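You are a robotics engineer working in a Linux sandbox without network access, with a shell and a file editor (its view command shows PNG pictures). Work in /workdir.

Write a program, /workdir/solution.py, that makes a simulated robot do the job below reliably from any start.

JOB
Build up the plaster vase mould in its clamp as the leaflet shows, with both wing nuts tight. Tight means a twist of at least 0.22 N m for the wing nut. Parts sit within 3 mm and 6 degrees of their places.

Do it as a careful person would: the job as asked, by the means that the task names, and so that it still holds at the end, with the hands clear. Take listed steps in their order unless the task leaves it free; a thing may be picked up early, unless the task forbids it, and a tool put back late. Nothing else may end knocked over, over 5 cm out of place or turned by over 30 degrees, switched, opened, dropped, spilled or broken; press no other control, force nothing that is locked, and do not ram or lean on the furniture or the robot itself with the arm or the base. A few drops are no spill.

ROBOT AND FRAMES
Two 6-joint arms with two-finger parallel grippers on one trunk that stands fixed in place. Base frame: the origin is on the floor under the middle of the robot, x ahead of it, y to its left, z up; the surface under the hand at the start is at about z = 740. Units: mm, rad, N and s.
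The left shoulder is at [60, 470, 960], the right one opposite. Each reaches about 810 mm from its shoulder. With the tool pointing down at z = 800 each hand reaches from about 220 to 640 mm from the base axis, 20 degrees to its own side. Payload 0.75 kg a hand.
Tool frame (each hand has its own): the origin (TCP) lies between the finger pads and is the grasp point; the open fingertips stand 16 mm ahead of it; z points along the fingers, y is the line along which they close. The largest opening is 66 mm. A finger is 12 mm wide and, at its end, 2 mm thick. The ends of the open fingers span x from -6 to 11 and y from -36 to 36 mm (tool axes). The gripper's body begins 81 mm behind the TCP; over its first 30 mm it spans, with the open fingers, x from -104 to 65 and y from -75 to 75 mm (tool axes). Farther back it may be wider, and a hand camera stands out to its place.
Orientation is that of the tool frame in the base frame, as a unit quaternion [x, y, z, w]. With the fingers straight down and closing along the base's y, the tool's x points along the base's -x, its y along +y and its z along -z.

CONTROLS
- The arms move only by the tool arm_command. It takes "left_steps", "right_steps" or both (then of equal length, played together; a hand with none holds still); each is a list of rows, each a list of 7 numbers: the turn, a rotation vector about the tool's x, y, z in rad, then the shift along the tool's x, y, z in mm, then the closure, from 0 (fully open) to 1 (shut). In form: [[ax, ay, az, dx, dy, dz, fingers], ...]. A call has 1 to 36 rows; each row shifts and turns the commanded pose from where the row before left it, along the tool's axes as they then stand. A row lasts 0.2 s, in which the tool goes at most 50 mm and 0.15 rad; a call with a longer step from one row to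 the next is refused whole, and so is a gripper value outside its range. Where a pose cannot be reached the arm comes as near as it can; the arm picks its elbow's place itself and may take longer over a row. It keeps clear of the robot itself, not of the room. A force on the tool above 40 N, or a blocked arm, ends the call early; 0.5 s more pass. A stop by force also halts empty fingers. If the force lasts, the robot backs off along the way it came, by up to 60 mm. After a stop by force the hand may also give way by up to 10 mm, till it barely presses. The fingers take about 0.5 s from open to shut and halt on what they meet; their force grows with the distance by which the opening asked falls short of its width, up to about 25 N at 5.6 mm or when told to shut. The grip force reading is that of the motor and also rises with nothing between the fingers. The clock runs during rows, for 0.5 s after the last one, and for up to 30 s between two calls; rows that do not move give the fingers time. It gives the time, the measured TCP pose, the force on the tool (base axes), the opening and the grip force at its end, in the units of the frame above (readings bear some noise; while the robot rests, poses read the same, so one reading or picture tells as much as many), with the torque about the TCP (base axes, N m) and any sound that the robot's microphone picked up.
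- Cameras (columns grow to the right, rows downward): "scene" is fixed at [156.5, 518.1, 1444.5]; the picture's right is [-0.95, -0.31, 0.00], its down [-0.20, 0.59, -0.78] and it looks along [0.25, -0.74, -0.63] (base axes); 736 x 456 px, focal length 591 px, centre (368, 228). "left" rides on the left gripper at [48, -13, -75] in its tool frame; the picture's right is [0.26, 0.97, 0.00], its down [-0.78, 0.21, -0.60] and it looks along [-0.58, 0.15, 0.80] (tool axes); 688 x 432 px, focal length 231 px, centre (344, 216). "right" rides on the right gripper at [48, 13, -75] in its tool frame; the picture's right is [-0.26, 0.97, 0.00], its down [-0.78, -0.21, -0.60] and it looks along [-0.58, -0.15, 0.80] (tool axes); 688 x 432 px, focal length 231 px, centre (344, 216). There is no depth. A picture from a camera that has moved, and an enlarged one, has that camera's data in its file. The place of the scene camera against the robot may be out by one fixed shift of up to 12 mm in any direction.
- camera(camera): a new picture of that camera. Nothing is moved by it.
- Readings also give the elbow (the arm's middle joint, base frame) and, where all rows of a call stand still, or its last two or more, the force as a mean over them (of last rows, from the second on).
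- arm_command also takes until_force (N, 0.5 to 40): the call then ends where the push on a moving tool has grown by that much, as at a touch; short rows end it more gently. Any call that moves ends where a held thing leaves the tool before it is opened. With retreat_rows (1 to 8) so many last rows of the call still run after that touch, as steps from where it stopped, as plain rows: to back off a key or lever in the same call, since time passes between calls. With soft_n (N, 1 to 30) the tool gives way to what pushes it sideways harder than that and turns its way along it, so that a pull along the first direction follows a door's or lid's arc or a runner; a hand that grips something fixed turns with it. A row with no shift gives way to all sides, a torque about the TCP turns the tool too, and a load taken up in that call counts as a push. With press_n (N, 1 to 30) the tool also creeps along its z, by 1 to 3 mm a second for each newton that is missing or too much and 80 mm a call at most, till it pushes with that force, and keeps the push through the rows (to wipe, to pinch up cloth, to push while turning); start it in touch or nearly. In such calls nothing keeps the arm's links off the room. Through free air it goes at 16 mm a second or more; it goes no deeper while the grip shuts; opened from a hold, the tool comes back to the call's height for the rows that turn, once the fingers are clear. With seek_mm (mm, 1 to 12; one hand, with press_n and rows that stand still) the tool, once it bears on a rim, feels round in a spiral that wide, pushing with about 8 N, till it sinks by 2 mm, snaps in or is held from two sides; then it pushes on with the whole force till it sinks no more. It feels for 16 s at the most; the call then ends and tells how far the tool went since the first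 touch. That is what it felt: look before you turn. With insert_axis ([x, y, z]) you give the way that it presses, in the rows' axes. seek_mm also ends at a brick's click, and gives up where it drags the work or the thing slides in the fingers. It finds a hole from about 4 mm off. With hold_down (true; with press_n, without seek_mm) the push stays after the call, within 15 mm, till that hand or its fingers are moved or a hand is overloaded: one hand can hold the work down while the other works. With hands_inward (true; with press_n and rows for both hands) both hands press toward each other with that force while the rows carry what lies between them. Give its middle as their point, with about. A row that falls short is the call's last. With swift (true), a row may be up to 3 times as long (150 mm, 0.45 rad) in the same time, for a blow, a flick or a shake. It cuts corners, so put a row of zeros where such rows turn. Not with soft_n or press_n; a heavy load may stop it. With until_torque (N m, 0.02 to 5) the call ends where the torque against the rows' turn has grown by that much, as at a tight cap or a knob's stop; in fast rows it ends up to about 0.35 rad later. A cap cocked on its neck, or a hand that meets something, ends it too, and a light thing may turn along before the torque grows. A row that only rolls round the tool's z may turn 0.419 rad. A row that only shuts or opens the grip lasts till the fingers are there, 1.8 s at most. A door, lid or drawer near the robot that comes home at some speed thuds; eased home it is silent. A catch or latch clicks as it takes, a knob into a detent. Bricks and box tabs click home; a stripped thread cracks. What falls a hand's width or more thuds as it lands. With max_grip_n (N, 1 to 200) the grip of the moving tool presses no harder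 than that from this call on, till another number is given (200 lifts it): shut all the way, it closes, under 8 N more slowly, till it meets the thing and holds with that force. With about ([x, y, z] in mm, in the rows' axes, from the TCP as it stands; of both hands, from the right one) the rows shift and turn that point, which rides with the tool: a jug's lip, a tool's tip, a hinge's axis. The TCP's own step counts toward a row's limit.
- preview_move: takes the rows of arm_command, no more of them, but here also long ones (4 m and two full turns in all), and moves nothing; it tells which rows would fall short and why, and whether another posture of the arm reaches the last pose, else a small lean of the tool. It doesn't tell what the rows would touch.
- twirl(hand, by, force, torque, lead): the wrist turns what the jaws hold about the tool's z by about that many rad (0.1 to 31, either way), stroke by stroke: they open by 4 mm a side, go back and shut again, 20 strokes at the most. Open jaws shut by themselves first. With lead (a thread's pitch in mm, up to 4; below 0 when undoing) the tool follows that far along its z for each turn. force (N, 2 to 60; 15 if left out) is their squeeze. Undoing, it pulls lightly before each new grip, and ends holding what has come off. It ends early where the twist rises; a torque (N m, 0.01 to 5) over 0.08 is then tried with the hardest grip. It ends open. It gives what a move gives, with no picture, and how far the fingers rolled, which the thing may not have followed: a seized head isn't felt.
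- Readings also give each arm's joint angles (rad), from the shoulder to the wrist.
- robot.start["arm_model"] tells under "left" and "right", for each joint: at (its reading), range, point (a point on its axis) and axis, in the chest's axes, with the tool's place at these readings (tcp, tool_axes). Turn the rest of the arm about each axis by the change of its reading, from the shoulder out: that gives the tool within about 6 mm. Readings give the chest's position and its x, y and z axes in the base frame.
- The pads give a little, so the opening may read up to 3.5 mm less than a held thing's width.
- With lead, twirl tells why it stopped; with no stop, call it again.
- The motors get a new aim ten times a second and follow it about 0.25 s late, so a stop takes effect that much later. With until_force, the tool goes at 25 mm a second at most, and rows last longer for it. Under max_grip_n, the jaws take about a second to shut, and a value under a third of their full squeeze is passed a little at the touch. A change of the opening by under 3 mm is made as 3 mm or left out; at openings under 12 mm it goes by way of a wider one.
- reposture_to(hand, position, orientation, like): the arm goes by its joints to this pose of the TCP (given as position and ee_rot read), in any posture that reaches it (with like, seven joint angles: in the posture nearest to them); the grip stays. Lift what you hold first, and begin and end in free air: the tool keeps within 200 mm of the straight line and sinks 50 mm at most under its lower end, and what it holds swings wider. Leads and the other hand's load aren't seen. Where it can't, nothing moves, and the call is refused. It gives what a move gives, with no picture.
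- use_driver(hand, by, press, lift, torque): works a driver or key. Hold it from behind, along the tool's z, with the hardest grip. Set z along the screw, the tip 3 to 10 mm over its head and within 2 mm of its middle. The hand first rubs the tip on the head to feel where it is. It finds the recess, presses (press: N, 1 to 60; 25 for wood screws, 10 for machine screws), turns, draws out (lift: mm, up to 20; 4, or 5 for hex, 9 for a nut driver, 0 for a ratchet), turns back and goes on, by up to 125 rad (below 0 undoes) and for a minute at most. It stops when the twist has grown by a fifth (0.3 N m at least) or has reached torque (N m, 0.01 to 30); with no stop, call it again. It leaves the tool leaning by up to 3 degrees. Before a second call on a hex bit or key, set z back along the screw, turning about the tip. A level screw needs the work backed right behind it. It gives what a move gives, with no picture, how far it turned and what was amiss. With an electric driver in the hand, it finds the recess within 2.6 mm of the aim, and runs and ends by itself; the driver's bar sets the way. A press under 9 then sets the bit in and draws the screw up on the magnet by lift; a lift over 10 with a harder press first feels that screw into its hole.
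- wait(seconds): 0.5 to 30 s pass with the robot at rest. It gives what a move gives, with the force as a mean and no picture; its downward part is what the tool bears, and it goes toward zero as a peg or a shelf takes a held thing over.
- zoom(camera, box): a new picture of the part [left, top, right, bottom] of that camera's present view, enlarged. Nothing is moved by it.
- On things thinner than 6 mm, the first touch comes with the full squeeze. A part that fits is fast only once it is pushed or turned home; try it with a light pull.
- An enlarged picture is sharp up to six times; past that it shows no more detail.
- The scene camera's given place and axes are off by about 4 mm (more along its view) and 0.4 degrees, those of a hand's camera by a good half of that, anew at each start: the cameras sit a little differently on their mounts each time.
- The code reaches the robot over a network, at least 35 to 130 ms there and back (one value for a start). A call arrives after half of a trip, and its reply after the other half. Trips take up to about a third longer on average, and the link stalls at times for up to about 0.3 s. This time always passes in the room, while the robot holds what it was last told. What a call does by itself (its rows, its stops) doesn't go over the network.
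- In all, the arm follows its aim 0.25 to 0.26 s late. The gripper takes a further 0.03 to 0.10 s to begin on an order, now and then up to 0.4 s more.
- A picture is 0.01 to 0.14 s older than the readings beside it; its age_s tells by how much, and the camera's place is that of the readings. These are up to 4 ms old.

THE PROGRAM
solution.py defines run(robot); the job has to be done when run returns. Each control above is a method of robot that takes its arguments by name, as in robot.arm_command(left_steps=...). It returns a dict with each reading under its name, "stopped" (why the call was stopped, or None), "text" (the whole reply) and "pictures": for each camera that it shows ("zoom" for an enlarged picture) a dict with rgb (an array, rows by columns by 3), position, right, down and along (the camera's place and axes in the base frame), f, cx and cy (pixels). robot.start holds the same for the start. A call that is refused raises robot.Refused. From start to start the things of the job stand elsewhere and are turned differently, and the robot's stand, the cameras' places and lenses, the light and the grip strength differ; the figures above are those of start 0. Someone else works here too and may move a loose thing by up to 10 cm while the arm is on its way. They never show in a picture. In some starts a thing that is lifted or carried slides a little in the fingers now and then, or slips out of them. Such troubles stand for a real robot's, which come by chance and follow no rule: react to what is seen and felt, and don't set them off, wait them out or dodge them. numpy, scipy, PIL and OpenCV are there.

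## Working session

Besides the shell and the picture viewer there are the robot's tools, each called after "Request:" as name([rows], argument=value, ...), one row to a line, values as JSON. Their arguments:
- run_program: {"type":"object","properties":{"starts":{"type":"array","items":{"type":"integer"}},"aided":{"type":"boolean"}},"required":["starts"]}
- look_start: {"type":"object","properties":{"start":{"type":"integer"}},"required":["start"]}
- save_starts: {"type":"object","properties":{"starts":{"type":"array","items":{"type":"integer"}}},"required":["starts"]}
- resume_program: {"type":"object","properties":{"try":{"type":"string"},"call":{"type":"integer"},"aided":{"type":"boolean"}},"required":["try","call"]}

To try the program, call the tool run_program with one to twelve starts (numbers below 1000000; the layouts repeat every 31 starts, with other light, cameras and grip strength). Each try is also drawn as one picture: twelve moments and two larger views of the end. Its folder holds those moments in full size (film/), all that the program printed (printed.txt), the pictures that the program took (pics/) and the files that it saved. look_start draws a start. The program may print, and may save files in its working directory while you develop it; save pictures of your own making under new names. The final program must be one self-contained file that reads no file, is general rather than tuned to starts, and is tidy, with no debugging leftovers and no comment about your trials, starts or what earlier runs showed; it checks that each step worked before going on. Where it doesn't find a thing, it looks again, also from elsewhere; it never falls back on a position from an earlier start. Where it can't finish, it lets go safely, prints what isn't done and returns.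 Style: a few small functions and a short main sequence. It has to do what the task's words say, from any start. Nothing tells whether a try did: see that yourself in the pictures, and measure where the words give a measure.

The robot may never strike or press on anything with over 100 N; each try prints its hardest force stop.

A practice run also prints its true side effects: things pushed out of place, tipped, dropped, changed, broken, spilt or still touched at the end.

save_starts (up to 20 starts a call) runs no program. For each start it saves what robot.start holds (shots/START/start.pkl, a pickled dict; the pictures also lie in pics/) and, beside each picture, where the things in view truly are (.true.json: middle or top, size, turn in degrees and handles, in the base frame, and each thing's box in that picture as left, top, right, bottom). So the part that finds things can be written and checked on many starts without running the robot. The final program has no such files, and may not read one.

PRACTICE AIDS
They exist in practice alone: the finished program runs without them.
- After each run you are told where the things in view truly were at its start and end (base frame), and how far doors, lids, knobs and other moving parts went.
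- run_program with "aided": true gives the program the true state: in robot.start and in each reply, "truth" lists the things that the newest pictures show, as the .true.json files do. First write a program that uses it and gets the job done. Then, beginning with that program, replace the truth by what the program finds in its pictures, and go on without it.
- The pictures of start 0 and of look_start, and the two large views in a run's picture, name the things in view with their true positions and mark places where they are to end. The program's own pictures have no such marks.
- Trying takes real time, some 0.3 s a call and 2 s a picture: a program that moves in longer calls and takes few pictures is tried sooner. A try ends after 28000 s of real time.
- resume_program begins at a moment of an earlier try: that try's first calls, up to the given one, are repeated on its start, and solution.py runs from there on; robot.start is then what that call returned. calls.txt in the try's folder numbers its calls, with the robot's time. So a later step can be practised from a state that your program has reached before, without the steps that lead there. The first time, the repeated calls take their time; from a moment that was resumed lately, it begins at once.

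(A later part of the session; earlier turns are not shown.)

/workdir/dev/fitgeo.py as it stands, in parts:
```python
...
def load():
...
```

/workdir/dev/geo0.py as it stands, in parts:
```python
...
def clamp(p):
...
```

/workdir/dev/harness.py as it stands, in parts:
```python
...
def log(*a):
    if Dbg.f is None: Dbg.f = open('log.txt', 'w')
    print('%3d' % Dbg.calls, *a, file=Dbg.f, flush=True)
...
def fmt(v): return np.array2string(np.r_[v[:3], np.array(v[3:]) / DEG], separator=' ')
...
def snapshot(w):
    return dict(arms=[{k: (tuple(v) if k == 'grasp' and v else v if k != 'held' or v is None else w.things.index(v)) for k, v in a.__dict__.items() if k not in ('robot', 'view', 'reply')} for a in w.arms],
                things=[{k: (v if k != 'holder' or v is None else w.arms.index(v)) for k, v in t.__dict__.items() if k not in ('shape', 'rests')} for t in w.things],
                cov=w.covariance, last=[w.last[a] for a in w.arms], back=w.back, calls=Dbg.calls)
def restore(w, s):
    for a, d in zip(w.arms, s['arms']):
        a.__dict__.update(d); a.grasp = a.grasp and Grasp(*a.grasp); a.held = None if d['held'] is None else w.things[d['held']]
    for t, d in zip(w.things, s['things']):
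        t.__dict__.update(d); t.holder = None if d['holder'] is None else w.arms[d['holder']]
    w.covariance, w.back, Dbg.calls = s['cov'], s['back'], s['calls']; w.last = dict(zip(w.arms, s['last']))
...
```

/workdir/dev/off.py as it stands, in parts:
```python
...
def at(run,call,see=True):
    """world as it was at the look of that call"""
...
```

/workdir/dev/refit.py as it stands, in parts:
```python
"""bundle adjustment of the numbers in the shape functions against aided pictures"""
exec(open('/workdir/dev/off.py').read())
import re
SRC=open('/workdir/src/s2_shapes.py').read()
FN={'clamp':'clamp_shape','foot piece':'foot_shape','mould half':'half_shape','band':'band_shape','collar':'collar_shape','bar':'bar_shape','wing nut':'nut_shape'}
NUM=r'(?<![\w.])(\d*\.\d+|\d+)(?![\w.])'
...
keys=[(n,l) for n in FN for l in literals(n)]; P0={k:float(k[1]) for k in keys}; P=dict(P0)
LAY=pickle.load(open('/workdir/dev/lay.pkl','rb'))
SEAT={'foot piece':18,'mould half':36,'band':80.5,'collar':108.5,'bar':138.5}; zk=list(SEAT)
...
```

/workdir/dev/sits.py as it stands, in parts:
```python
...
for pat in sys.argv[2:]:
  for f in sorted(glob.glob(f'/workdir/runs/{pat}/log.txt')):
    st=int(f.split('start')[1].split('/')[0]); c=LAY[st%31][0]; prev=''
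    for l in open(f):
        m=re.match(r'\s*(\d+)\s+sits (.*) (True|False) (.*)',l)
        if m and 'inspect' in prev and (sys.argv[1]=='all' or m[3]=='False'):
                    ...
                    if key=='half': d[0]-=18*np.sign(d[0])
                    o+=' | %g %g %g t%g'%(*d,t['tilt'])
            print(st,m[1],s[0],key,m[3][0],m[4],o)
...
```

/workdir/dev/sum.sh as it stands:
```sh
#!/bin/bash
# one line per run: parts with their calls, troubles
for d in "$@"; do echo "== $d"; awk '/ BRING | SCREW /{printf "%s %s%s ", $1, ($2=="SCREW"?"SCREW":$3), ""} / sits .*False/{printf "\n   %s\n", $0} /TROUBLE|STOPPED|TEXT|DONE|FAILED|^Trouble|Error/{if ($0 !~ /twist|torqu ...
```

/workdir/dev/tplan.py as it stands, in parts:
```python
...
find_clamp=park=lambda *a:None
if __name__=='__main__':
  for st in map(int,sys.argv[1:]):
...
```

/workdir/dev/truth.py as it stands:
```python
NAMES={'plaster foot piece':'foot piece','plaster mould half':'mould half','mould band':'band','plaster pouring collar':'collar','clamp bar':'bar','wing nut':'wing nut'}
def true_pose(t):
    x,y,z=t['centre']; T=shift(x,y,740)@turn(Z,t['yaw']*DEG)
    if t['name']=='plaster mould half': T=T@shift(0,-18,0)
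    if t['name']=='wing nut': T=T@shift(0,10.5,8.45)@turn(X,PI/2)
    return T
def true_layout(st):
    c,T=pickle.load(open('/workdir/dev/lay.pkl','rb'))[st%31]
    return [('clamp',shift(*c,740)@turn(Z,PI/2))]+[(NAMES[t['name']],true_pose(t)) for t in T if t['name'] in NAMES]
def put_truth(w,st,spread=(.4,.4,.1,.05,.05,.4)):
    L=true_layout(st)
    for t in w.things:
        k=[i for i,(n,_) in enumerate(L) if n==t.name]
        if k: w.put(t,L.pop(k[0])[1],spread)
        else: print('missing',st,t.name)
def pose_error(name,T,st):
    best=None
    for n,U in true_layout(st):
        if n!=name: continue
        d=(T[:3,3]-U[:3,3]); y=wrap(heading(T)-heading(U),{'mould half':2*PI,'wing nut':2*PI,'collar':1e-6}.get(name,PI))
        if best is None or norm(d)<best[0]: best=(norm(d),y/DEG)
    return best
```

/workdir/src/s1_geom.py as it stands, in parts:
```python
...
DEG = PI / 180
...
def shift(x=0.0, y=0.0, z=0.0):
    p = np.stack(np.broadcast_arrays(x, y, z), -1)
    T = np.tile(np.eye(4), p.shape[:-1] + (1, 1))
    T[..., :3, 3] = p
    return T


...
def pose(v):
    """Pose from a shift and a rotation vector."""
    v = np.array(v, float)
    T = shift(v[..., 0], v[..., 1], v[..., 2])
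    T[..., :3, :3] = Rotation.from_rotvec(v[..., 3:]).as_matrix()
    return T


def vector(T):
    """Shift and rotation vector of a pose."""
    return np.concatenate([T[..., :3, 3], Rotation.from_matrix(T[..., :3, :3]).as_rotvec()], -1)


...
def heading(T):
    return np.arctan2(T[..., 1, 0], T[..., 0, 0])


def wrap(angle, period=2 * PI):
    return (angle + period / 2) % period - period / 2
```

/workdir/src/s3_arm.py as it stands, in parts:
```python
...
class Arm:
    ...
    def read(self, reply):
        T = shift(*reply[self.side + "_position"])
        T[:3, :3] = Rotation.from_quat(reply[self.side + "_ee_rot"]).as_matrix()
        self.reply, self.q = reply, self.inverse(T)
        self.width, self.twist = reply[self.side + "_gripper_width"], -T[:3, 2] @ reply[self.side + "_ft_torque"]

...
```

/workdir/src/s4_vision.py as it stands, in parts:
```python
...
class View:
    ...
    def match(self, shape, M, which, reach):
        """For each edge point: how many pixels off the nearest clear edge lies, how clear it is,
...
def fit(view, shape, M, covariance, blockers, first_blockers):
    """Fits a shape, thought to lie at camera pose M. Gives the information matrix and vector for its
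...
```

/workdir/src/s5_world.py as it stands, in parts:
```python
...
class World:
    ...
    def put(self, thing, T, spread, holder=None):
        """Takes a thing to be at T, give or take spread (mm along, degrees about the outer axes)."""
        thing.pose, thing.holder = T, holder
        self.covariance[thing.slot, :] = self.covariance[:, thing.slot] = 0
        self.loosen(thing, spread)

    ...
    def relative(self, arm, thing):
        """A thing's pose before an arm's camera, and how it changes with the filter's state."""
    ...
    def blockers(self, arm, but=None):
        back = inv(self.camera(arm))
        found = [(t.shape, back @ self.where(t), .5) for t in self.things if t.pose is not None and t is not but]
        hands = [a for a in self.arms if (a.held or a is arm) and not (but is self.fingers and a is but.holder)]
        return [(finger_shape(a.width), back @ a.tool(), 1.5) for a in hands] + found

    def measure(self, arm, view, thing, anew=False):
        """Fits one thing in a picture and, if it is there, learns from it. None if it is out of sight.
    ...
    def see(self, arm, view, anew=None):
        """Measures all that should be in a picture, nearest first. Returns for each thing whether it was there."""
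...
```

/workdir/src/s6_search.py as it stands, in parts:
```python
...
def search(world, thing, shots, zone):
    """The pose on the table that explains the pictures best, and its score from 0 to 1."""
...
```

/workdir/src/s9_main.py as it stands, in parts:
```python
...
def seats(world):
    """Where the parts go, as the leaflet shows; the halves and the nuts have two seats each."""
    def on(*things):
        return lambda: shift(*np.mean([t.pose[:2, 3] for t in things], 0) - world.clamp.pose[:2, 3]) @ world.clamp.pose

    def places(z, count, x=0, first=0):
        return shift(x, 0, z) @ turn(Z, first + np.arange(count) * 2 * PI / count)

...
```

```bash
cd /workdir && cat > dev/insp.py <<'E'
exec(open('/workdir/dev/off.py').read())
import re,copy
LAY=pickle.load(open('/workdir/dev/lay.pkl','rb'))
ZZ={'foot':772.5,'half':816,'band':828.5,'collar':863,'bar':885.5}
def cases(pat):
  for f in sorted(glob.glob(f'/workdir/runs/{pat}/log.txt')):
    prev=''
    for l in open(f):
        m=re.match(r'\s*(\d+)\s+sits (.*) (True|False) (.*)',l)
        if m and 'inspect' in prev:
            v=np.array(re.search(r'\[(.*)\]',prev)[1].split(),float)
            yield f.split('/')[-2],int(m[1]),m[2],v
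        prev=l
def mis(t,s):
    v=vector(inv(s.on()@s.places)@t.pose); k=abs(v[:,5]).argmin(); return k,v[k]
if __name__=='__main__':
  np.set_printoptions(precision=1)
  for n,(run,call,name,v) in enumerate(cases('024_*')):
    if n%2!=int(sys.argv[1]): continue
    w,arm,pic=at(run,call,False)
    t=min([t for t in w.things if t.name==name and t.pose is not None],key=lambda t:norm((inv(w.clamp.pose)@t.pose)[:3,3]-v[:3])+20*abs(wrap(heading(inv(w.clamp.pose)@t.pose)-v[5]*DEG))*(name=='mould half'))
    S=seats(w); s=S[t] if t not in w.halves else min((S[h] for h in w.halves),key=lambda s:abs(mis(t,s)[1][5]))
    m=w.measure; w.measure=lambda a,vw,th,anew=False: None if th is t else m(a,vw,th,anew)
    w.see(arm,arm.view); w.measure=m
    k,_=mis(t,s); seated=s.on()@s.places[k]; base=pickle.dumps(snapshot(w)); out=''
    for T,sp in (seated,[2.5,2.5,.3,.3,.3,2]),(t.pose,[3,3,5,8,8,3]):
        restore(w,pickle.loads(base)); w.put(t,T,sp); M,G=w.relative(arm,t); b=w.blockers(arm,t)
        f=fit(arm.view,t.shape,M,G@w.covariance@G.T,b,b); w.measure(arm,arm.view,t); v=mis(t,s)[1]
        d=(t.pose@shift(*t.shape.middle))[:2,3]-w.clamp.pose[:2,3]
        out+=' %s c(%.1f %.1f) s%.2f e%d |'%(fmt(v),d[0]-18*np.sign(d[0])*(name=='mould half'),d[1],f.support,f.evidence)
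    key=[k for k in ZZ if k in name][0]; c=LAY[int(run.split('start')[1])%31][0]
    for x in w.truth:
        if key in x['name'] and 'square' not in x['name'] and np.hypot(*(np.array(x['centre'][:2])-c))<40:
            e=np.array(x['centre'])-[*c,ZZ[key]]
            if key=='half':
                if np.sign(e[0])!=np.sign(d[0]): continue
                e[0]-=18*np.sign(e[0])
            out+=' %g %g %g t%g'%(*e,x['tilt'])
    print(run[9:],call,key,out,flush=True)
E
export OMP_NUM_THREADS=1 OPENBLAS_NUM_THREADS=1; (python3 dev/insp.py 0 > /tmp/i0 & python3 dev/insp.py 1 > /tmp/i1; wait); cat /tmp/i0 /tmp/i1 | sort -k3,3 -k1,1n -k2,2n | sed 's/  */ /g'
```

```text
0 249 band [ 0.5 -0.7 0.1 0.1 -0. 0.2] c(1.4 0.4) s0.88 e74 | [-0.2 -0.3 1.1 2.5 1.8 0.2] c(1.3 -0.0) s1.00 e108 | 1 0 0.5 t0
1 369 band [ 0. 0.3 -0.1 0.2 -0. 0.1] c(1.4 1.1) s0.99 e114 | [-0. 0.6 -0.4 1.8 -0.3 -0.2] c(1.4 1.3) s0.99 e97 | 1 1 0.5 t0
2 313 band [-1.1 -0.6 0.1 -0. -0.1 -1. ] c(-1.1 0.5) s0.95 e98 | [-0.1 -0.9 3.1 1.1 -4.6 -1.4] c(-1.6 0.1) s0.99 e107 | -1 -1 4.5 t5
2 315 band [-2. -0.8 0.1 0.2 -0.1 -1.3] c(-1.2 1.5) s0.85 e77 | [-0.1 -0.3 3.2 1.5 -4.3 -1.6] c(-0.9 0.3) s0.96 e120 | -1 -1 4.5 t5
2 375 band [ 0.1 -0.2 -0.1 0.2 -0. -0.3] c(-0.4 -0.4) s0.99 e114 | [-0. 0.2 -0.4 2.1 -0.2 -0.5] c(-0.2 -0.2) s0.98 e103 | 0 -1 0.5 t0
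2 377 band [-0.2 -0.6 0.1 0.2 -0. -0.4] c(-0.6 -0.2) s1.00 e105 | [ 0. -0.3 0.8 1.3 -0.2 -0.7] c(-0.5 -0.4) s1.00 e97 | 0 -1 0.5 t0
3 364 band [ 2. 3.7 -0.1 -0.1 0. 4. ] c(-4.1 2.7) s0.71 e37 | [ 2.6 3.8 0.2 -9.8 -3.4 1.7] c(-5.6 2.8) s0.82 e60 | -9 1 17.5 t26
3 366 band [ 0. 0. 0. -0. 0. -0.] c(-0.4 1.1) s0.49 e-2 | [ 4.1 3. 9. -17.1 2.4 5.6] c(-5.7 5.4) s0.71 e40 | -9 1 17.5 t26
3 404 band [-0.2 0.2 -0. -0. 0.1 -0.6] c(-1.3 1.6) s0.97 e86 | [-0.4 0.3 -0.3 -1.2 1.6 -0.4] c(-1.1 1.6) s0.98 e84 | -2 1 0.5 t0
5 281 band [-0.5 0.9 -0.1 0.1 0.2 -0.3] c(1.4 -0.3) s0.99 e95 | [-0.9 1.3 -0.1 2.4 1.5 -0.5] c(1.4 -0.1) s0.98 e90 | 1 -1 0.5 t0
8 197 band [-0.7 0.6 -0. -0. 0.2 -0.4] c(1.5 1.5) s0.97 e109 | [-1. 0.5 -1.3 -1.9 1.1 -0.1] c(1.7 1.7) s0.97 e109 | 1 1 0.5 t0
8 199 band [-1.2 -0.4 0.1 0.1 0.1 -0.4] c(0.3 1.7) s0.91 e85 | [-1.4 0. 0.8 1.4 1.5 -0.7] c(0.6 1.7) s0.98 e84 | 1 1 0.5 t0
9 288 band [ 0.3 0.1 -0.1 0.2 -0. 0.1] c(-0.9 -1.1) s0.99 e112 | [ 0.2 0.4 -0.2 1.3 -0.3 -0. ] c(-0.8 -1.0) s0.99 e112 | -2 -1 0.5 t0
16 225 band [-0.1 0. -0. 0. -0.1 0.1] c(1.6 0.9) s0.92 e99 | [ 0. 0. -0.2 0.2 -0.8 0.2] c(1.6 1.0) s0.92 e100 | 1 1 0.5 t0
17 366 band [-1.3 6.5 0. 0.1 -0.1 -0.2] c(-2.7 -2.3) s0.61 e24 | [-0.6 7.5 3.6 3. -6.6 0.7] c(-3.3 -2.5) s0.76 e58 | -7 0 17.5 t27
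17 368 band [ 0. -0. 0. -0. 0. 0.] c(3.4 -0.8) s0.46 e-5 | [ 1.2 5.1 16.7 -25.9 1.9 -1.6] c(-5.2 0.7) s0.92 e113 | -7 0 17.5 t27
17 491 band [-2. 4.9 -0. 0.2 -0. 0.4] c(0.1 -0.9) s0.67 e38 | [-1.8 10.5 -1.3 -2.3 -1.2 0.2] c(-5.8 -0.8) s0.79 e63 | -10 1 16.5 t28
17 493 band [ 0. 0. 0. 0. 0. -0.] c(4.4 0.8) s0.37 e-13 | [ 1.3 8.5 14. -25.7 2.8 -0.2] c(-7.5 2.5) s0.78 e70 | -10 1 16.5 t28
17 569 band [ 0.4 -1.7 0.1 0. -0.1 -0.7] c(3.1 1.5) s0.99 e88 | [ 0.6 -1.7 0.2 -0.7 -1.6 -0.7] c(3.0 1.6) s0.99 e76 | 2 1 0.5 t0
0 313 bar [ 0.2 0.4 -0. -0. 0. 0. ] c(0.4 -0.1) s0.98 e202 | [ 0.2 0.5 -0. -0.1 0. 0. ] c(0.5 -0.1) s0.98 e202 | 0 -1 -0.5 t0
1 497 bar [ 1.1 0.7 -0. -0. 0. 0.3] c(-0.6 1.2) s0.99 e209 | [ 1.2 0.6 -0.2 -0.4 -0.1 0.3] c(-0.5 1.2) s0.99 e209 | -1 1 -0.5 t0
2 447 bar [-0.2 -1.2 -0. -0.1 -0.1 -0. ] c(1.1 -0.1) s1.00 e226 | [-0.2 -1.3 -0.2 -0.5 -0.1 -0. ] c(1.2 -0.2) s1.00 e224 | 1 0 -0.5 t0
3 480 bar [-1.5 0.3 0. 0. -0. 0.3] c(0.4 1.7) s1.00 e211 | [-1.5 0.1 0.6 0.1 -0.3 0.2] c(0.2 1.7) s1.00 e211 | 0 1 -0.5 t0
5 350 bar [-0.5 1.4 -0. -0. 0. 0.1] c(1.4 0.7) s0.99 e207 | [-0.6 1.4 -0. -0.2 0. 0.1] c(1.4 0.7) s0.99 e207 | 1 0 -0.5 t0
8 295 bar [ 1.7 0.1 0. 0. 0. -0.5] c(-0.1 1.8) s0.98 e204 | [ 1.7 0.2 0.3 0.2 0.1 -0.5] c(-0.2 1.8) s0.98 e204 | 0 1 -0.5 t0
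9 373 bar [-1.1 -1.1 -0. -0.1 -0.1 -0. ] c(1.2 -1.1) s1.00 e207 | [-1.2 -1.2 -0.1 -0.4 -0.1 -0. ] c(1.3 -1.2) s1.00 e207 | 1 -1 -0.5 t0
16 323 bar [-0.5 -0.8 0.1 -0. -0.1 -0. ] c(0.9 -0.5) s0.98 e202 | [-0.4 -0.7 0.7 -0.3 -0.2 0. ] c(0.7 -0.5) s0.98 e202 | 1 0 -0.5 t0
17 684 bar [-1.2 -1.2 -0.1 0. -0.1 0.2] c(-0.9 1.2) s0.99 e207 | [-1.2 -0.9 -0.6 0.7 0. 0.2] c(-0.7 1.2) s0.99 e208 | -1 0 -0.5 t0
0 284 collar [ 0.4 0.9 -0. 0. -0. 0.1] c(1.6 0.6) s0.86 e49 | [ 1. 1.9 -1.4 1.1 -0.8 0.5] c(2.3 1.0) s0.85 e48 | 1 0 0 t0
1 399 collar [ 1.3 1.7 0. 0.1 -0. 0. ] c(3.3 1.4) s0.78 e39 | [ 1.7 3. -1.4 1.3 -0.8 -0.4] c(4.2 2.0) s0.77 e38 | 2 1 0 t0
1 401 collar [ 1.1 1.6 0. 0.1 0.1 -0. ] c(3.3 1.6) s0.81 e44 | [ 0.7 3.3 -1.5 1.7 -0.2 -0.7] c(3.8 2.8) s0.81 e44 | 2 1 0 t0
1 428 collar [-0.3 1.4 0. 0.1 -0. 0.1] c(1.2 2.1) s0.71 e29 | [-0.3 3.1 -1.4 1.9 0.2 -0.1] c(2.0 3.0) s0.76 e36 | 1 2 0 t0
1 430 collar [-0.4 1. 0. 0.1 0.1 -0.1] c(1.2 2.0) s0.74 e34 | [-1.6 3.4 -2.4 2. 0.6 0.3] c(1.7 4.1) s0.70 e27 | 1 2 0 t0
1 459 collar [ 0.3 0.7 -0. 0.1 -0. -0. ] c(0.9 1.3) s0.71 e29 | [ 1.2 2.1 -1.7 1.2 -1.2 -0.7] c(2.0 2.0) s0.72 e31 | 0 1 0 t0
2 416 collar [-1.2 1. 0.1 0.1 0.1 -0.1] c(1.6 -0.9) s0.82 e45 | [-1. 1.2 0.7 1. 0. 0.5] c(1.4 -1.0) s0.83 e50 | 1 -1 0 t0
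3 442 collar [-0.8 -0.4 0.1 0.1 0.1 -0.1] c(-0.8 1.4) s0.86 e52 | [-0.4 -0.7 0.7 0.3 0.1 0. ] c(-1.2 1.8) s0.87 e51 | -1 2 0 t0
5 313 collar [-0.6 0.4 0. 0.1 0. -0.1] c(1.0 -0.6) s0.89 e53 | [-0.7 0.7 0. 0.5 0.2 -0.1] c(1.1 -0.7) s0.89 e53 | 0 -1 0 t0
8 258 collar [-0.3 -0.7 0. -0.1 0. 0.1] c(1.3 0.6) s0.76 e36 | [-0.8 -1.7 -0.8 -1.1 1.1 -0.4] c(2.0 0.9) s0.76 e35 | 1 0 0 t0
9 322 collar [ 0.5 1.4 0. 0. -0. -0.1] c(-0.6 -0.2) s0.80 e43 | [ 0.9 1.4 -0.1 -0.2 -0.7 -0.3] c(-0.4 -0.4) s0.83 e46 | -1 0 0 t0
16 291 collar [ 0.2 0.7 0. -0.1 -0.1 0. ] c(2.6 1.6) s0.63 e18 | [ 1. 0.7 0.2 -0.1 -1.8 0.4] c(2.9 1.9) s0.63 e18 | 2 2 0 t0
17 599 collar [-1. -1. 0. -0. 0.1 0. ] c(2.2 2.2) s0.81 e44 | [-2.2 -2.2 -1.5 -1.1 1. 0.7] c(3.2 3.1) s0.80 e41 | 1 1 0 t0
17 601 collar [-0.8 -1.3 0. -0.1 -0. -0.1] c(2.1 2.3) s0.76 e36 | [-1.3 -3.4 -1.9 -1.5 0.2 0.6] c(2.7 4.1) s0.78 e39 | 1 1 0 t0
17 635 collar [-0.3 1.5 -0. 0. 0.1 -0. ] c(2.1 -0.2) s0.78 e39 | [-1.6 1.6 -1.4 0.4 1. -0.6] c(3.0 0.3) s0.79 e40 | 1 -1 0 t0
0 85 foot [-1. 0.9 0.2 0. -0. 0.1] c(0.9 1.0) s0.77 e101 | [-0.9 0.7 1.4 -0. -0.5 0. ] c(0.7 1.0) s0.77 e102 | 1 1 -0.5 t0
1 79 foot [-0.4 0.8 0.3 0.2 0.2 -0.1] c(0.7 0.4) s0.67 e66 | [-0.3 0.1 2.5 -0.1 0.5 -0. ] c(0.1 0.2) s0.68 e69 | 1 1 -0.5 t0
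2 78 foot [-0.5 -0.4 0.2 -0. -0.1 -0.3] c(0.4 -0.5) s0.69 e73 | [-0.5 0.1 1.5 0.4 -0.4 -0.2] c(0.0 -0.6) s0.69 e74 | 0 0 -0.5 t0
2 80 foot [-0.2 -0.5 0.2 -0. -0.1 -0.5] c(0.5 -0.2) s0.69 e71 | [-0.6 -0.3 1.8 0.1 -0.2 -0.5] c(0.4 -0.7) s0.67 e66 | 0 0 -0.5 t0
2 108 foot [-1. -0.1 0.2 -0.1 -0.1 0.3] c(0.1 -1.0) s0.69 e73 | [-1.1 -0.1 0.6 -0.1 -0.2 0.3] c(0.1 -1.1) s0.69 e72 | 0 -1 -0.5 t0
2 110 foot [-0.7 -0.3 0.1 -0. -0.1 0.1] c(0.3 -0.7) s0.69 e72 | [-2.8 -0.4 0.4 -1. -1.6 0.2] c(0.2 -3.1) s0.70 e75 | 0 -1 -0.5 t0
3 55 foot [ 0.5 -1.2 0.2 0.1 0.1 0.2] c(-1.2 -0.5) s0.70 e78 | [ 0.6 -1.1 0.8 0.6 0.1 0.3] c(-1.3 -0.6) s0.70 e77 | -1 0 -0.5 t0
3 57 foot [ 0.4 -1.2 0.1 0. 0.1 0. ] c(-1.2 -0.4) s0.75 e96 | [ 0.5 -1.3 0.7 -0.2 0.3 0. ] c(-1.2 -0.5) s0.74 e89 | -1 0 -0.5 t0
3 88 foot [ 0.3 -0.7 0.3 0.1 0.1 0.2] c(-0.7 -0.3) s0.71 e81 | [ 0.4 -1. 1.8 0.1 0.3 0.2] c(-1.0 -0.5) s0.69 e75 | -1 0 -0.5 t0
5 105 foot [-0.9 0.6 0.2 -0.1 -0.1 -0.2] c(-0.6 -0.9) s0.75 e98 | [-1. 1. 1.6 0.2 -0.3 -0.1] c(-1.0 -1.1) s0.75 e96 | -1 -1 -0.5 t0
5 107 foot [-0.8 0.7 0. 0. -0.1 -0.4] c(-0.7 -0.8) s0.83 e124 | [-0.8 0.7 0.2 0.1 -0.2 -0.3] c(-0.7 -0.8) s0.82 e122 | -1 -1 -0.5 t0
5 142 foot [ 0.2 -0.1 0.2 0. 0.1 0. ] c(-0.1 -0.3) s0.79 e113 | [ 0.3 -0.6 1.4 -0.3 0.3 0.1] c(-0.5 -0.4) s0.79 e114 | 0 0 -0.5 t0
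8 75 foot [ 0.1 -0.8 0.2 -0.1 -0.1 0.3] c(0.8 0.1) s0.81 e121 | [-0. -0.4 1.5 0.2 -0.3 0.3] c(0.4 -0.1) s0.80 e117 | 1 0 -0.5 t0
9 112 foot [ 1. -0.7 0.2 0.1 0.1 0.1] c(-0.8 -1.0) s0.68 e68 | [ 1.2 -1.2 1.3 -0.2 0.3 0.2] c(-1.1 -1.3) s0.68 e68 | -1 -1 -0.5 t0
9 114 foot [ 0.7 -0.9 -0. -0. 0.1 -0. ] c(-0.9 -0.7) s0.76 e88 | [ 0.6 -1. -0.1 -0.2 0.3 0. ] c(-1.0 -0.6) s0.76 e89 | -1 -1 -0.5 t0
9 151 foot [ 0.8 0.5 0.1 -0. -0.1 -0.4] c(0.5 -0.8) s0.81 e121 | [ 0.8 0.1 1. -0.3 -0.3 -0.4] c(0.2 -0.7) s0.81 e121 | 1 -1 -0.5 t0
15 94 foot [ 0.6 -0.5 -0. 0.1 0. 0.4] c(-0.5 -0.6) s0.69 e75 | [ 3.8 -2.7 3.1 4. -0.2 0.1] c(-3.6 -3.8) s0.63 e51 | -1 -1 -0.5 t0
16 125 foot [-0. 0.2 0.1 0.1 0. 0.3] c(0.2 -0.0) s0.71 e83 | [0.1 0.1 0.3 0.2 0.1 0.3] c(0.1 -0.1) s0.71 e82 | 0 0 -0.5 t0
17 73 foot [-0.7 0.8 0.2 0.1 0.1 0.2] c(0.8 0.7) s0.72 e84 | [-0.6 1.3 -0.1 0.9 0.4 0.3] c(1.0 0.5) s0.75 e96 | 1 1 -0.5 t0
0 140 half [-0. 1.6 0.1 0.2 -0. 0.2] c(3.4 -0.6) s0.89 e112 | [-0.1 1.8 0.6 0.4 0.1 0.2] c(3.3 -0.6) s0.90 e121 | 1 0 0 t0
0 142 half [-0.7 1.3 0.1 0.1 0.2 0.1] c(3.1 -0.1) s0.92 e134 | [-0.5 1.5 1.8 0.3 0.4 0.2] c(3.0 -0.4) s0.90 e141 | 1 0 0 t0
0 217 half [ 0.1 -1.1 -0. -0.2 0.1 -0.1] c(-1.4 0.1) s0.89 e107 | [-0. 1.8 -0.6 1.7 0.1 0. ] c(-3.0 0.0) s0.76 e85 | 0 0 0 t0
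1 227 half [-0.1 0.5 0.1 0.2 0.1 0.5] c(3.0 0.8) s0.92 e129 | [-0.3 1.2 0.2 0.9 0.3 0.6] c(3.2 0.9) s0.90 e124 | 1 0 0 t0
1 302 half [ 1.3 -1. -0. -0.3 -0. -0.1] c(-0.4 1.8) s0.91 e100 | [ 0.8 -1.3 2.8 -1.1 -0.3 0.1] c(-0.7 1.0) s0.82 e108 | 1 1 0 t0
1 304 half [ 1.9 -0.8 -0.1 -0. -0.2 -0.1] c(-0.9 2.1) s0.85 e99 | [ 1.9 0.3 -0.1 0.7 -0.3 0.1] c(-1.4 2.0) s0.90 e122 | 1 1 0 t0
1 337 half [ 0.9 -1.1 -0. -0.2 0. -0.3] c(-0.3 1.8) s0.90 e114 | [ 0.6 3.2 -0.2 2.5 0.1 -0.1] c(-2.7 1.6) s0.76 e91 | 1 1 0 t0
1 339 half [ 1.4 -0.9 -0. -0.1 -0.2 -0.3] c(-0.5 2.1) s0.91 e117 | [ 1.8 0.8 -0.5 1.1 -0.5 0. ] c(-1.4 2.2) s0.89 e135 | 1 1 0 t0
2 208 half [ 0.5 0.1 -0. 0.1 -0.1 -0.1] c(1.9 -0.8) s0.87 e125 | [ 0.8 0.4 -0.1 0.4 -0.3 -0.1] c(2.1 -1.0) s0.89 e128 | 0 -1 0 t0
2 246 half [-0. -0.6 0.1 0.1 -0.1 0. ] c(-1.0 -0.7) s0.80 e88 | [ 0.1 -1.6 1.4 -0.8 -0. 0. ] c(-0.7 -0.6) s0.80 e100 | 1 -1 0 t0
3 152 half [-0.6 0.5 0.1 0.2 0.1 -0.3] c(2.2 0.1) s0.87 e113 | [-0.9 1.3 0.2 0.9 0.4 -0.2] c(2.5 0.2) s0.88 e114 | 0 0 0 t0
3 231 half [ 0.9 0.8 -0. -0.4 0. 0.4] c(-2.7 1.2) s0.80 e99 | [ 1. 0.2 0.5 -1. -0.1 0.5] c(-2.6 1.2) s0.82 e113 | 1 1 0 t0
3 233 half [1. 2.9 0.2 0.3 0.1 0.7] c(-4.4 1.2) s0.82 e116 | [-0.5 4.2 2.3 1.2 0.5 0.3] c(-5.1 0.0) s0.83 e114 | 1 1 0 t0
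3 270 half [ 0.7 -1.1 0.1 -0.2 0. -0.2] c(-0.6 1.4) s0.90 e117 | [ 0.4 3.1 0.7 2.3 -0.1 -0.3] c(-3.0 1.1) s0.75 e89 | 1 1 0 t0
3 272 half [ 0.8 -0.1 0.2 0.4 -0. -0.1] c(-1.2 1.3) s0.88 e131 | [-1.2 0.7 2.4 0.9 0.6 -0.1] c(-1.7 -0.1) s0.84 e116 | 1 1 0 t0
3 306 half [-0.6 0.2 0. 0.1 0.1 0. ] c(2.9 1.1) s0.92 e73 | [-0.8 0.4 0.3 0.3 0.4 0.1] c(2.9 1.2) s0.93 e77 | 0 1 0 t0
5 177 half [ 0.3 -0.6 0.1 0.2 -0. -0.3] c(0.9 0.1) s0.89 e119 | [ 0.3 -0.4 0.4 0.5 -0.1 -0.3] c(0.8 0.2) s0.88 e119 | -1 0 0 t0
5 249 half [ 0. -0.7 0.1 -0.1 -0.1 0.2] c(-0.8 -0.5) s0.84 e99 | [ 0.7 1.2 0.7 0.8 -0.4 0.2] c(-2.1 -0.0) s0.78 e93 | 1 -1 0 t0
8 134 half [-0.3 -0.1 -0. 0.2 0.1 -0.8] c(1.8 -0.1) s0.97 e143 | [-0.5 0.5 -0.1 0.6 0.3 -0.8] c(2.1 -0.0) s0.97 e143 | 0 0 0 t0
8 163 half [ 0.9 -1.3 0. -0.2 -0. -0.5] c(-0.6 1.2) s0.89 e91 | [ 0.4 4.4 6.4 2. -3.3 0.3] c(-4.7 -1.8) s0.68 e64 | 1 1 0 t0
8 165 half [ 1.1 -0.9 0. -0.1 -0.1 -0.4] c(-1.1 1.3) s0.90 e96 | [ 0.6 3.9 0.6 3. -0.1 0.2] c(-3.7 0.6) s0.68 e62 | 1 1 0 t0
9 194 half [ 0.5 -0.5 0.1 0.1 0. -0.8] c(1.3 -1.7) s0.91 e139 | [ 0.4 -0.7 0.8 0.2 -0. -0.8] c(1.0 -1.5) s0.90 e142 | -1 -1 0 t0
9 249 half [-0.7 -1.6 0.1 -0.2 0.1 0.4] c(-0.1 -1.4) s0.87 e115 | [-0.7 -2.1 1. -0.8 0.2 0.4] c(-0.0 -1.3) s0.87 e123 | 1 -1 0 t0
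9 251 half [ 0. -1.2 0.1 -0. -0.4 0.3] c(-0.4 -0.9) s0.77 e86 | [ 0.6 0.5 0.9 1.2 -0.7 0. ] c(-1.3 -0.4) s0.87 e123 | 1 -1 0 t0
16 157 half [ 0.5 -0.5 0.1 0.2 -0.1 -0.1] c(1.0 -0.3) s0.83 e105 | [ 0.5 -0.8 0.8 0.2 -0.2 -0.1] c(0.7 -0.2) s0.81 e109 | -1 0 0 t0
16 189 half [ 0.4 0.2 0. -0.2 -0.1 -0. ] c(-1.9 1.3) s0.89 e114 | [ 1.1 3. 0.6 1.4 -0.4 0.1] c(-3.6 1.7) s0.72 e75 | 0 1 0 t0
16 191 half [ 0.2 0.9 0. 0.1 0. -0. ] c(-2.4 1.3) s0.90 e136 | [ 1.9 4.1 1.3 2.1 -0.8 -0.1] c(-4.1 2.4) s0.87 e126 | 0 1 0 t0
17 177 half [-0.3 0.2 0. 0.2 0. -0.1] c(2.7 0.9) s0.86 e109 | [-0.3 0.3 0.4 0.5 0.1 -0.1] c(2.6 0.8) s0.86 e120 | 0 1 0 t0
17 248 half [ 1.3 0.8 0.1 -0.2 -0. 0.9] c(-1.5 1.3) s0.82 e116 | [-0.7 5.4 1.5 2.4 0.9 -0.1] c(-4.2 0.2) s0.73 e78 | 0 1 0 t0
17 250 half [ 1.8 0. 0.1 0.3 -0.1 0.8] c(-1.4 1.5) s0.81 e98 | [-0.7 0.8 2.6 0.8 0.7 0.6] c(-1.8 -0.4) s0.87 e132 | 0 1 0 t0
```

```bash
cd /workdir && dev/sum.sh 024_start16 | cut -c1-170 | tail -32; grep -n "START_THREAD" runs/024_start16/log.txt; grep -h -A7 "START_THREAD" runs/024_start*/log.txt | grep -v look | cut -c1-120 | head -120
```

```text
== 024_start16
20 wing 
    34 STOPPED arm_command stopped in row 4 (left hand): the held thing left the tool; the commanded pose is now the measured one
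    34 TROUBLE the left arm was stopped: stopped in row 4 (left hand): the held thing left the tool; the commanded pose is now the me
72 foot 125 mould 157 mould 
   189   sits mould half False [ 1.1  2.8  0.5  1.4 -0.5  0.1]
191 band 225 collar 
   235 STOPPED arm_command stopped in row 8 (left hand): the held thing left the tool; the commanded pose is now the measured one
   235 TEXT heard: thud
   235 TROUBLE the left arm was stopped: stopped in row 8 (left hand): the held thing left the tool; the commanded pose is now the me
291 bar 323 wing 
   362 STOPPED arm_command stopped in row 2 (right hand): the force on the tool passed its limit at 40 N (the readings are from after
   362 TROUBLE the right arm was stopped: stopped in row 2 (right hand): the force on the tool passed its limit at 40 N (the readings
   397 STOPPED arm_command stopped in row 10 (right hand): the force on the tool passed its limit at 41 N (the readings are from afte
   397 TROUBLE the right arm was stopped: stopped in row 10 (right hand): the force on the tool passed its limit at 41 N (the reading
   398 STOPPED arm_command stopped in row 4 (right hand): the force on the tool passed its limit at 42 N (the readings are from after
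   398 TROUBLE the right arm was stopped: stopped in row 4 (right hand): the force on the tool passed its limit at 42 N (the readings
   409 STOPPED arm_command stopped in row 7 (left hand): the held thing left the tool; the commanded pose is now the measured one
   409 TROUBLE the left arm was stopped: stopped in row 7 (left hand): the held thing left the tool; the commanded pose is now the me
   470 FAILED Traceback (most recent call last):
       _build(w); log('DONE')

522:359 START_THREAD  t1452
539:370 START_THREAD  t1473
556:391 START_THREAD  t1509
347 START_THREAD  t1398
348   follow [-82.4  -0.4 158.5   0.2   1.2  90.2] F [ 1.8 -0.9  5.4]
349   follow [-82.6   0.  158.5   0.5   0.8  42.4] F [ 5.5  3.  -2.4]
350   follow [-82.7   0.2 158.7   0.5   0.8  42.4] F [  8.    5.  -11.8]
351   follow [-82.7   0.1 158.5   0.4   0.8  42.4] F [ 7.4  3.8 -2.9]
351   start_thread True [-82.7   0.1 158.5   0.4   0.8  42.4]
351   insert [-82.7   0.1 158.5   0.4   0.8  42.4]
351 LEAVE_IN_PLACE  t1408
--
512 START_THREAD  t1967
513   follow [ 82.4   0.6 158.8   0.3  -0.1  14.7] F [-6.7 -8.8  0.5]
514   follow [ 82.9   0.1 158.4   0.2  -0.3 -44.7] F [ -7.8 -10.7  -2.7]
515   follow [ 82.7   0.4 158.8   0.4  -0.2 -44.9] F [ -2.8  -7.1 -19.2]
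516   follow [ 82.7   0.3 158.8   0.5  -0.3 -44.8] F [ 2.2  0.7 -9.2]
516   start_thread True [ 82.7   0.3 158.8   0.5  -0.3 -44.8]
516   insert [ 82.7   0.3 158.8   0.5  -0.3 -44.8]
516 LEAVE_IN_PLACE  t1978
--
530 START_THREAD  t1951
531   follow [-83.6  -1.1 159.5  -0.4   0.3   0.1] F [0.8 1.2 5.4]
532   follow [-84.6  -2.3 159.5  -0.9   0.3 -59.5] F [-8.  -7.9  0.6]
533   follow [-85.2  -3.1 167.   -1.4  -0.2 -59.6] F [6.8 5.3 0.5]
533   start_thread False [-85.2  -3.1 167.   -1.4  -0.2 -59.6]
534   follow [-86.1  -2.9 167.6  -1.6   0.1 -59.6] F [ 0.6 -0.8 -3.3]
534   move touch miss [0.2 0.9 2.4 0.3 0.1 0. ] F [ 0.6 -0.8 -3.3]
535   move  miss [ 0.8 -0.2  0.9  0.   0.1 -0. ] F [9.  7.  0.3]
--
547 START_THREAD  t1989
548   follow [-81.7  -0.1 158.4  -0.1   0.    0.2] F [-5.6 -4.4  2.6]
549   follow [-81.9  -0.3 158.2  -0.3  -0.1 -59.5] F [-9.4 -8.3 -0.3]
550   follow [-81.8   0.  158.6  -0.3  -0.  -59.9] F [  4.5   3.8 -14.3]
551   follow [-81.9  -0.  158.5  -0.3  -0.2 -60.3] F [ -1.9  -2.4 -11.5]
551   start_thread True [-81.9  -0.  158.5  -0.3  -0.2 -60.3]
551   insert [-81.9  -0.  158.5  -0.3  -0.2 -60.3]
551 LEAVE_IN_PLACE  t2000
--
776 START_THREAD  t2782
777   follow [ 83.   -1.2 159.1   0.5  -0.1  45.7] F [-7.8 -7.4  2.5]
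778   follow [ 82.4  -1.9 158.1   0.4  -0.2   3.6] F [-11.9 -16.2  -0.6]
779   follow [ 82.2  -1.5 158.1   0.4  -0.3   3.4] F [ -2.2  -6.7 -17.6]
780   follow [ 82.3  -1.8 157.9   0.3  -0.3   3.5] F [ 2.   0.6 -4.2]
780   start_thread True [ 82.3  -1.8 157.9   0.3  -0.3   3.5]
780   insert [ 82.3  -1.8 157.9   0.3  -0.3   3.5]
780 LEAVE_IN_PLACE  t2791
--
359 START_THREAD  t1452
360   follow [-80.2  -0.5 160.4   0.1  -0.6  15.3] F [-2.  -2.   3.6]
361   follow [-78.7  -2.1 158.3  -0.5  -0.7 -26.6] F [ 7.1 10.4  8.8]
362 STOPPED arm_command stopped in row 2 (right hand): the force on the tool passed its limit at 40 N (the readings are 
362 TROUBLE the right arm was stopped: stopped in row 2 (right hand): the force on the tool passed its limit at 40 N (th
362   plan right goal final w38 lean 11 t1458
362 INSERT  t1458
362 CARRY  t1458
--
370 START_THREAD  t1473
371   follow [-81.7   1.2 159.5  -0.4   0.5  14.7] F [-4.8 -6.8  0.4]
372   follow [-81.    0.7 159.6  -0.6   0.4 -32.9] F [ -8.2 -13.   -3.4]
373   follow [-80.5   0.4 167.6  -0.9  -0.1 -32.9] F [ 6.6  9.1 -0.5]
373   start_thread False [-80.5   0.4 167.6  -0.9  -0.1 -32.9]
374   follow [-79.5   1.  175.2  -1.1  -0.4 -32.8] F [ -9.1 -14.   -2.9]
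374   move touch miss [ 0.7 -1.  -5.2 -0.2  0.3 -0.2] F [ -9.1 -14.   -2.9]
375   move  miss [-0.6 -0.5 -0.5 -0.3  0.1 -0.2] F [ 8.9 12.5  1.9]
--
391 START_THREAD  t1509
392   follow [-81.9  -1.7 159.6  -0.4   1.1  14.9] F [-5.2 -6.1  3.3]
393   follow [-83.1  -0.6 157.5   0.    1.8 -45. ] F [ -9.8 -14.9   0. ]
394   follow [-83.2  -0.4 157.7  -0.2   1.7 -45.4] F [  4.8   4.2 -12.1]
395   follow [-83.2  -0.6 157.6  -0.3   1.6 -45.5] F [-1.3 -4.4 -9.3]
395   start_thread True [-83.2  -0.6 157.6  -0.3   1.6 -45.5]
395   insert [-83.2  -0.6 157.6  -0.3   1.6 -45.5]
395 LEAVE_IN_PLACE  t1520
--
754 START_THREAD  t2400
755   follow [-84.4   1.7 158.8   0.4   0.9 -14.8] F [-7.  -4.2  2.6]
756   follow [-81.2   0.1 158.6   1.1  -0.4 -74.6] F [-10.6  -5.2  -1.2]
757   follow [-80.7   0.2 159.2   2.1  -0.9 -75.1] F [-13.   -7.3 -21.5]
758   follow [-80.6   0.1 159.2   2.5  -0.9 -75.4] F [-15.1  -8.  -10.9]
758   start_thread True [-80.6   0.1 159.2   2.5  -0.9 -75.4]
758   insert [-80.6   0.1 159.2   2.5  -0.9 -75.4]
758 LEAVE_IN_PLACE  t2411
--
936 START_THREAD  t3033
937   follow [  82.6    0.7  159.8    0.2    0.5 -134.8] F [-3.8 -3.4  5.3]
938   follow [ 83.1  -0.4 158.9  -0.9  -0.2 171.7] F [ -9.3 -11.4  -0.8]
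939   follow [ 83.   -0.3 159.   -1.1  -0.4 171.7] F [ 2.   0.8 -5. ]
940   follow [ 83.   -0.3 159.   -1.1  -0.6 171.6] F [-4.2 -5.4 -6.1]
940   start_thread True [ 83.   -0.3 159.   -1.1  -0.6 171.6]
940   insert [ 83.   -0.3 159.   -1.1  -0.6 171.6]
940 LEAVE_IN_PLACE  t3044
--
487 START_THREAD  t1637
488   follow [-79.   -0.9 159.3  -0.5   1.3 134.9] F [2.5 1.2 5.5]
489   follow [-75.6  -2.4 161.1  -0.3   1.4  75.2] F [ 8.6  7.4 -0.8]
490   follow [-74.3  -3.5 167.1  -1.1   1.4  75.4] F [ 0.6  0.2 -5. ]
490   start_thread False [-74.3  -3.5 167.1  -1.1   1.4  75.4]
491   follow [-72.3  -3.6 172.3  -1.2   1.3  75.6] F [ 0.   0.  -4.9]
491   move touch miss [-0.1 -1.9 -2.3 -0.1  0.  -0.1] F [ 0.   0.  -4.9]
492   move  miss [ 0.2 -2.1 -5.  -0.4 -0.2 -0.1] F [-9.4 -6.1 -2.2]
--
501 START_THREAD  t1670
502   follow [-81.9   0.3 158.7  -0.5  -1.2 134.6] F [-0.4 -0.6  2.8]
503   follow [-81.6  -0.1 158.3  -0.6  -0.6  74.7] F [3.8 1.  0.2]
504   follow [-82.    0.5 158.5  -0.5  -0.4  74.8] F [ -2.2  -1.6 -19.6]
505   follow [-82.    0.3 158.3  -0.4  -0.3  74.5] F [ 1.8  0.7 -5.1]
505   start_thread True [-82.    0.3 158.3  -0.4  -0.3  74.5]
505   insert [-82.    0.3 158.3  -0.4  -0.3  74.5]
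505 LEAVE_IN_PLACE  t1681
--
684 START_THREAD  t2269
685   follow [ 82.6  -1.5 160.3  -0.1   0.1 120.1] F [-4.1  6.4  2.7]
686   follow [ 81.1  -0.8 160.1   0.3   0.5  60.2] F [-8.3  7.1 -2.8]
687   follow [ 80.8  -0.7 160.5   0.1   0.4  60.1] F [  1.9  -2.9 -12.8]
688   follow [ 80.9  -0.7 160.4   0.3   0.4  60.3] F [-0.9 -1.  -7.2]
688   start_thread True [ 80.9  -0.7 160.4   0.3   0.4  60.3]
688   insert [ 80.9  -0.7 160.4   0.3   0.4  60.3]
688 LEAVE_IN_PLACE  t2279
--
514 START_THREAD  t1791
515   follow [-82.4  -0.  157.9   0.4   0.2  74.9] F [-4.4 -4.2  4.3]
516   follow [-82.4  -0.  157.6   0.    0.2  44.9] F [6.5 3.4 1.5]
```

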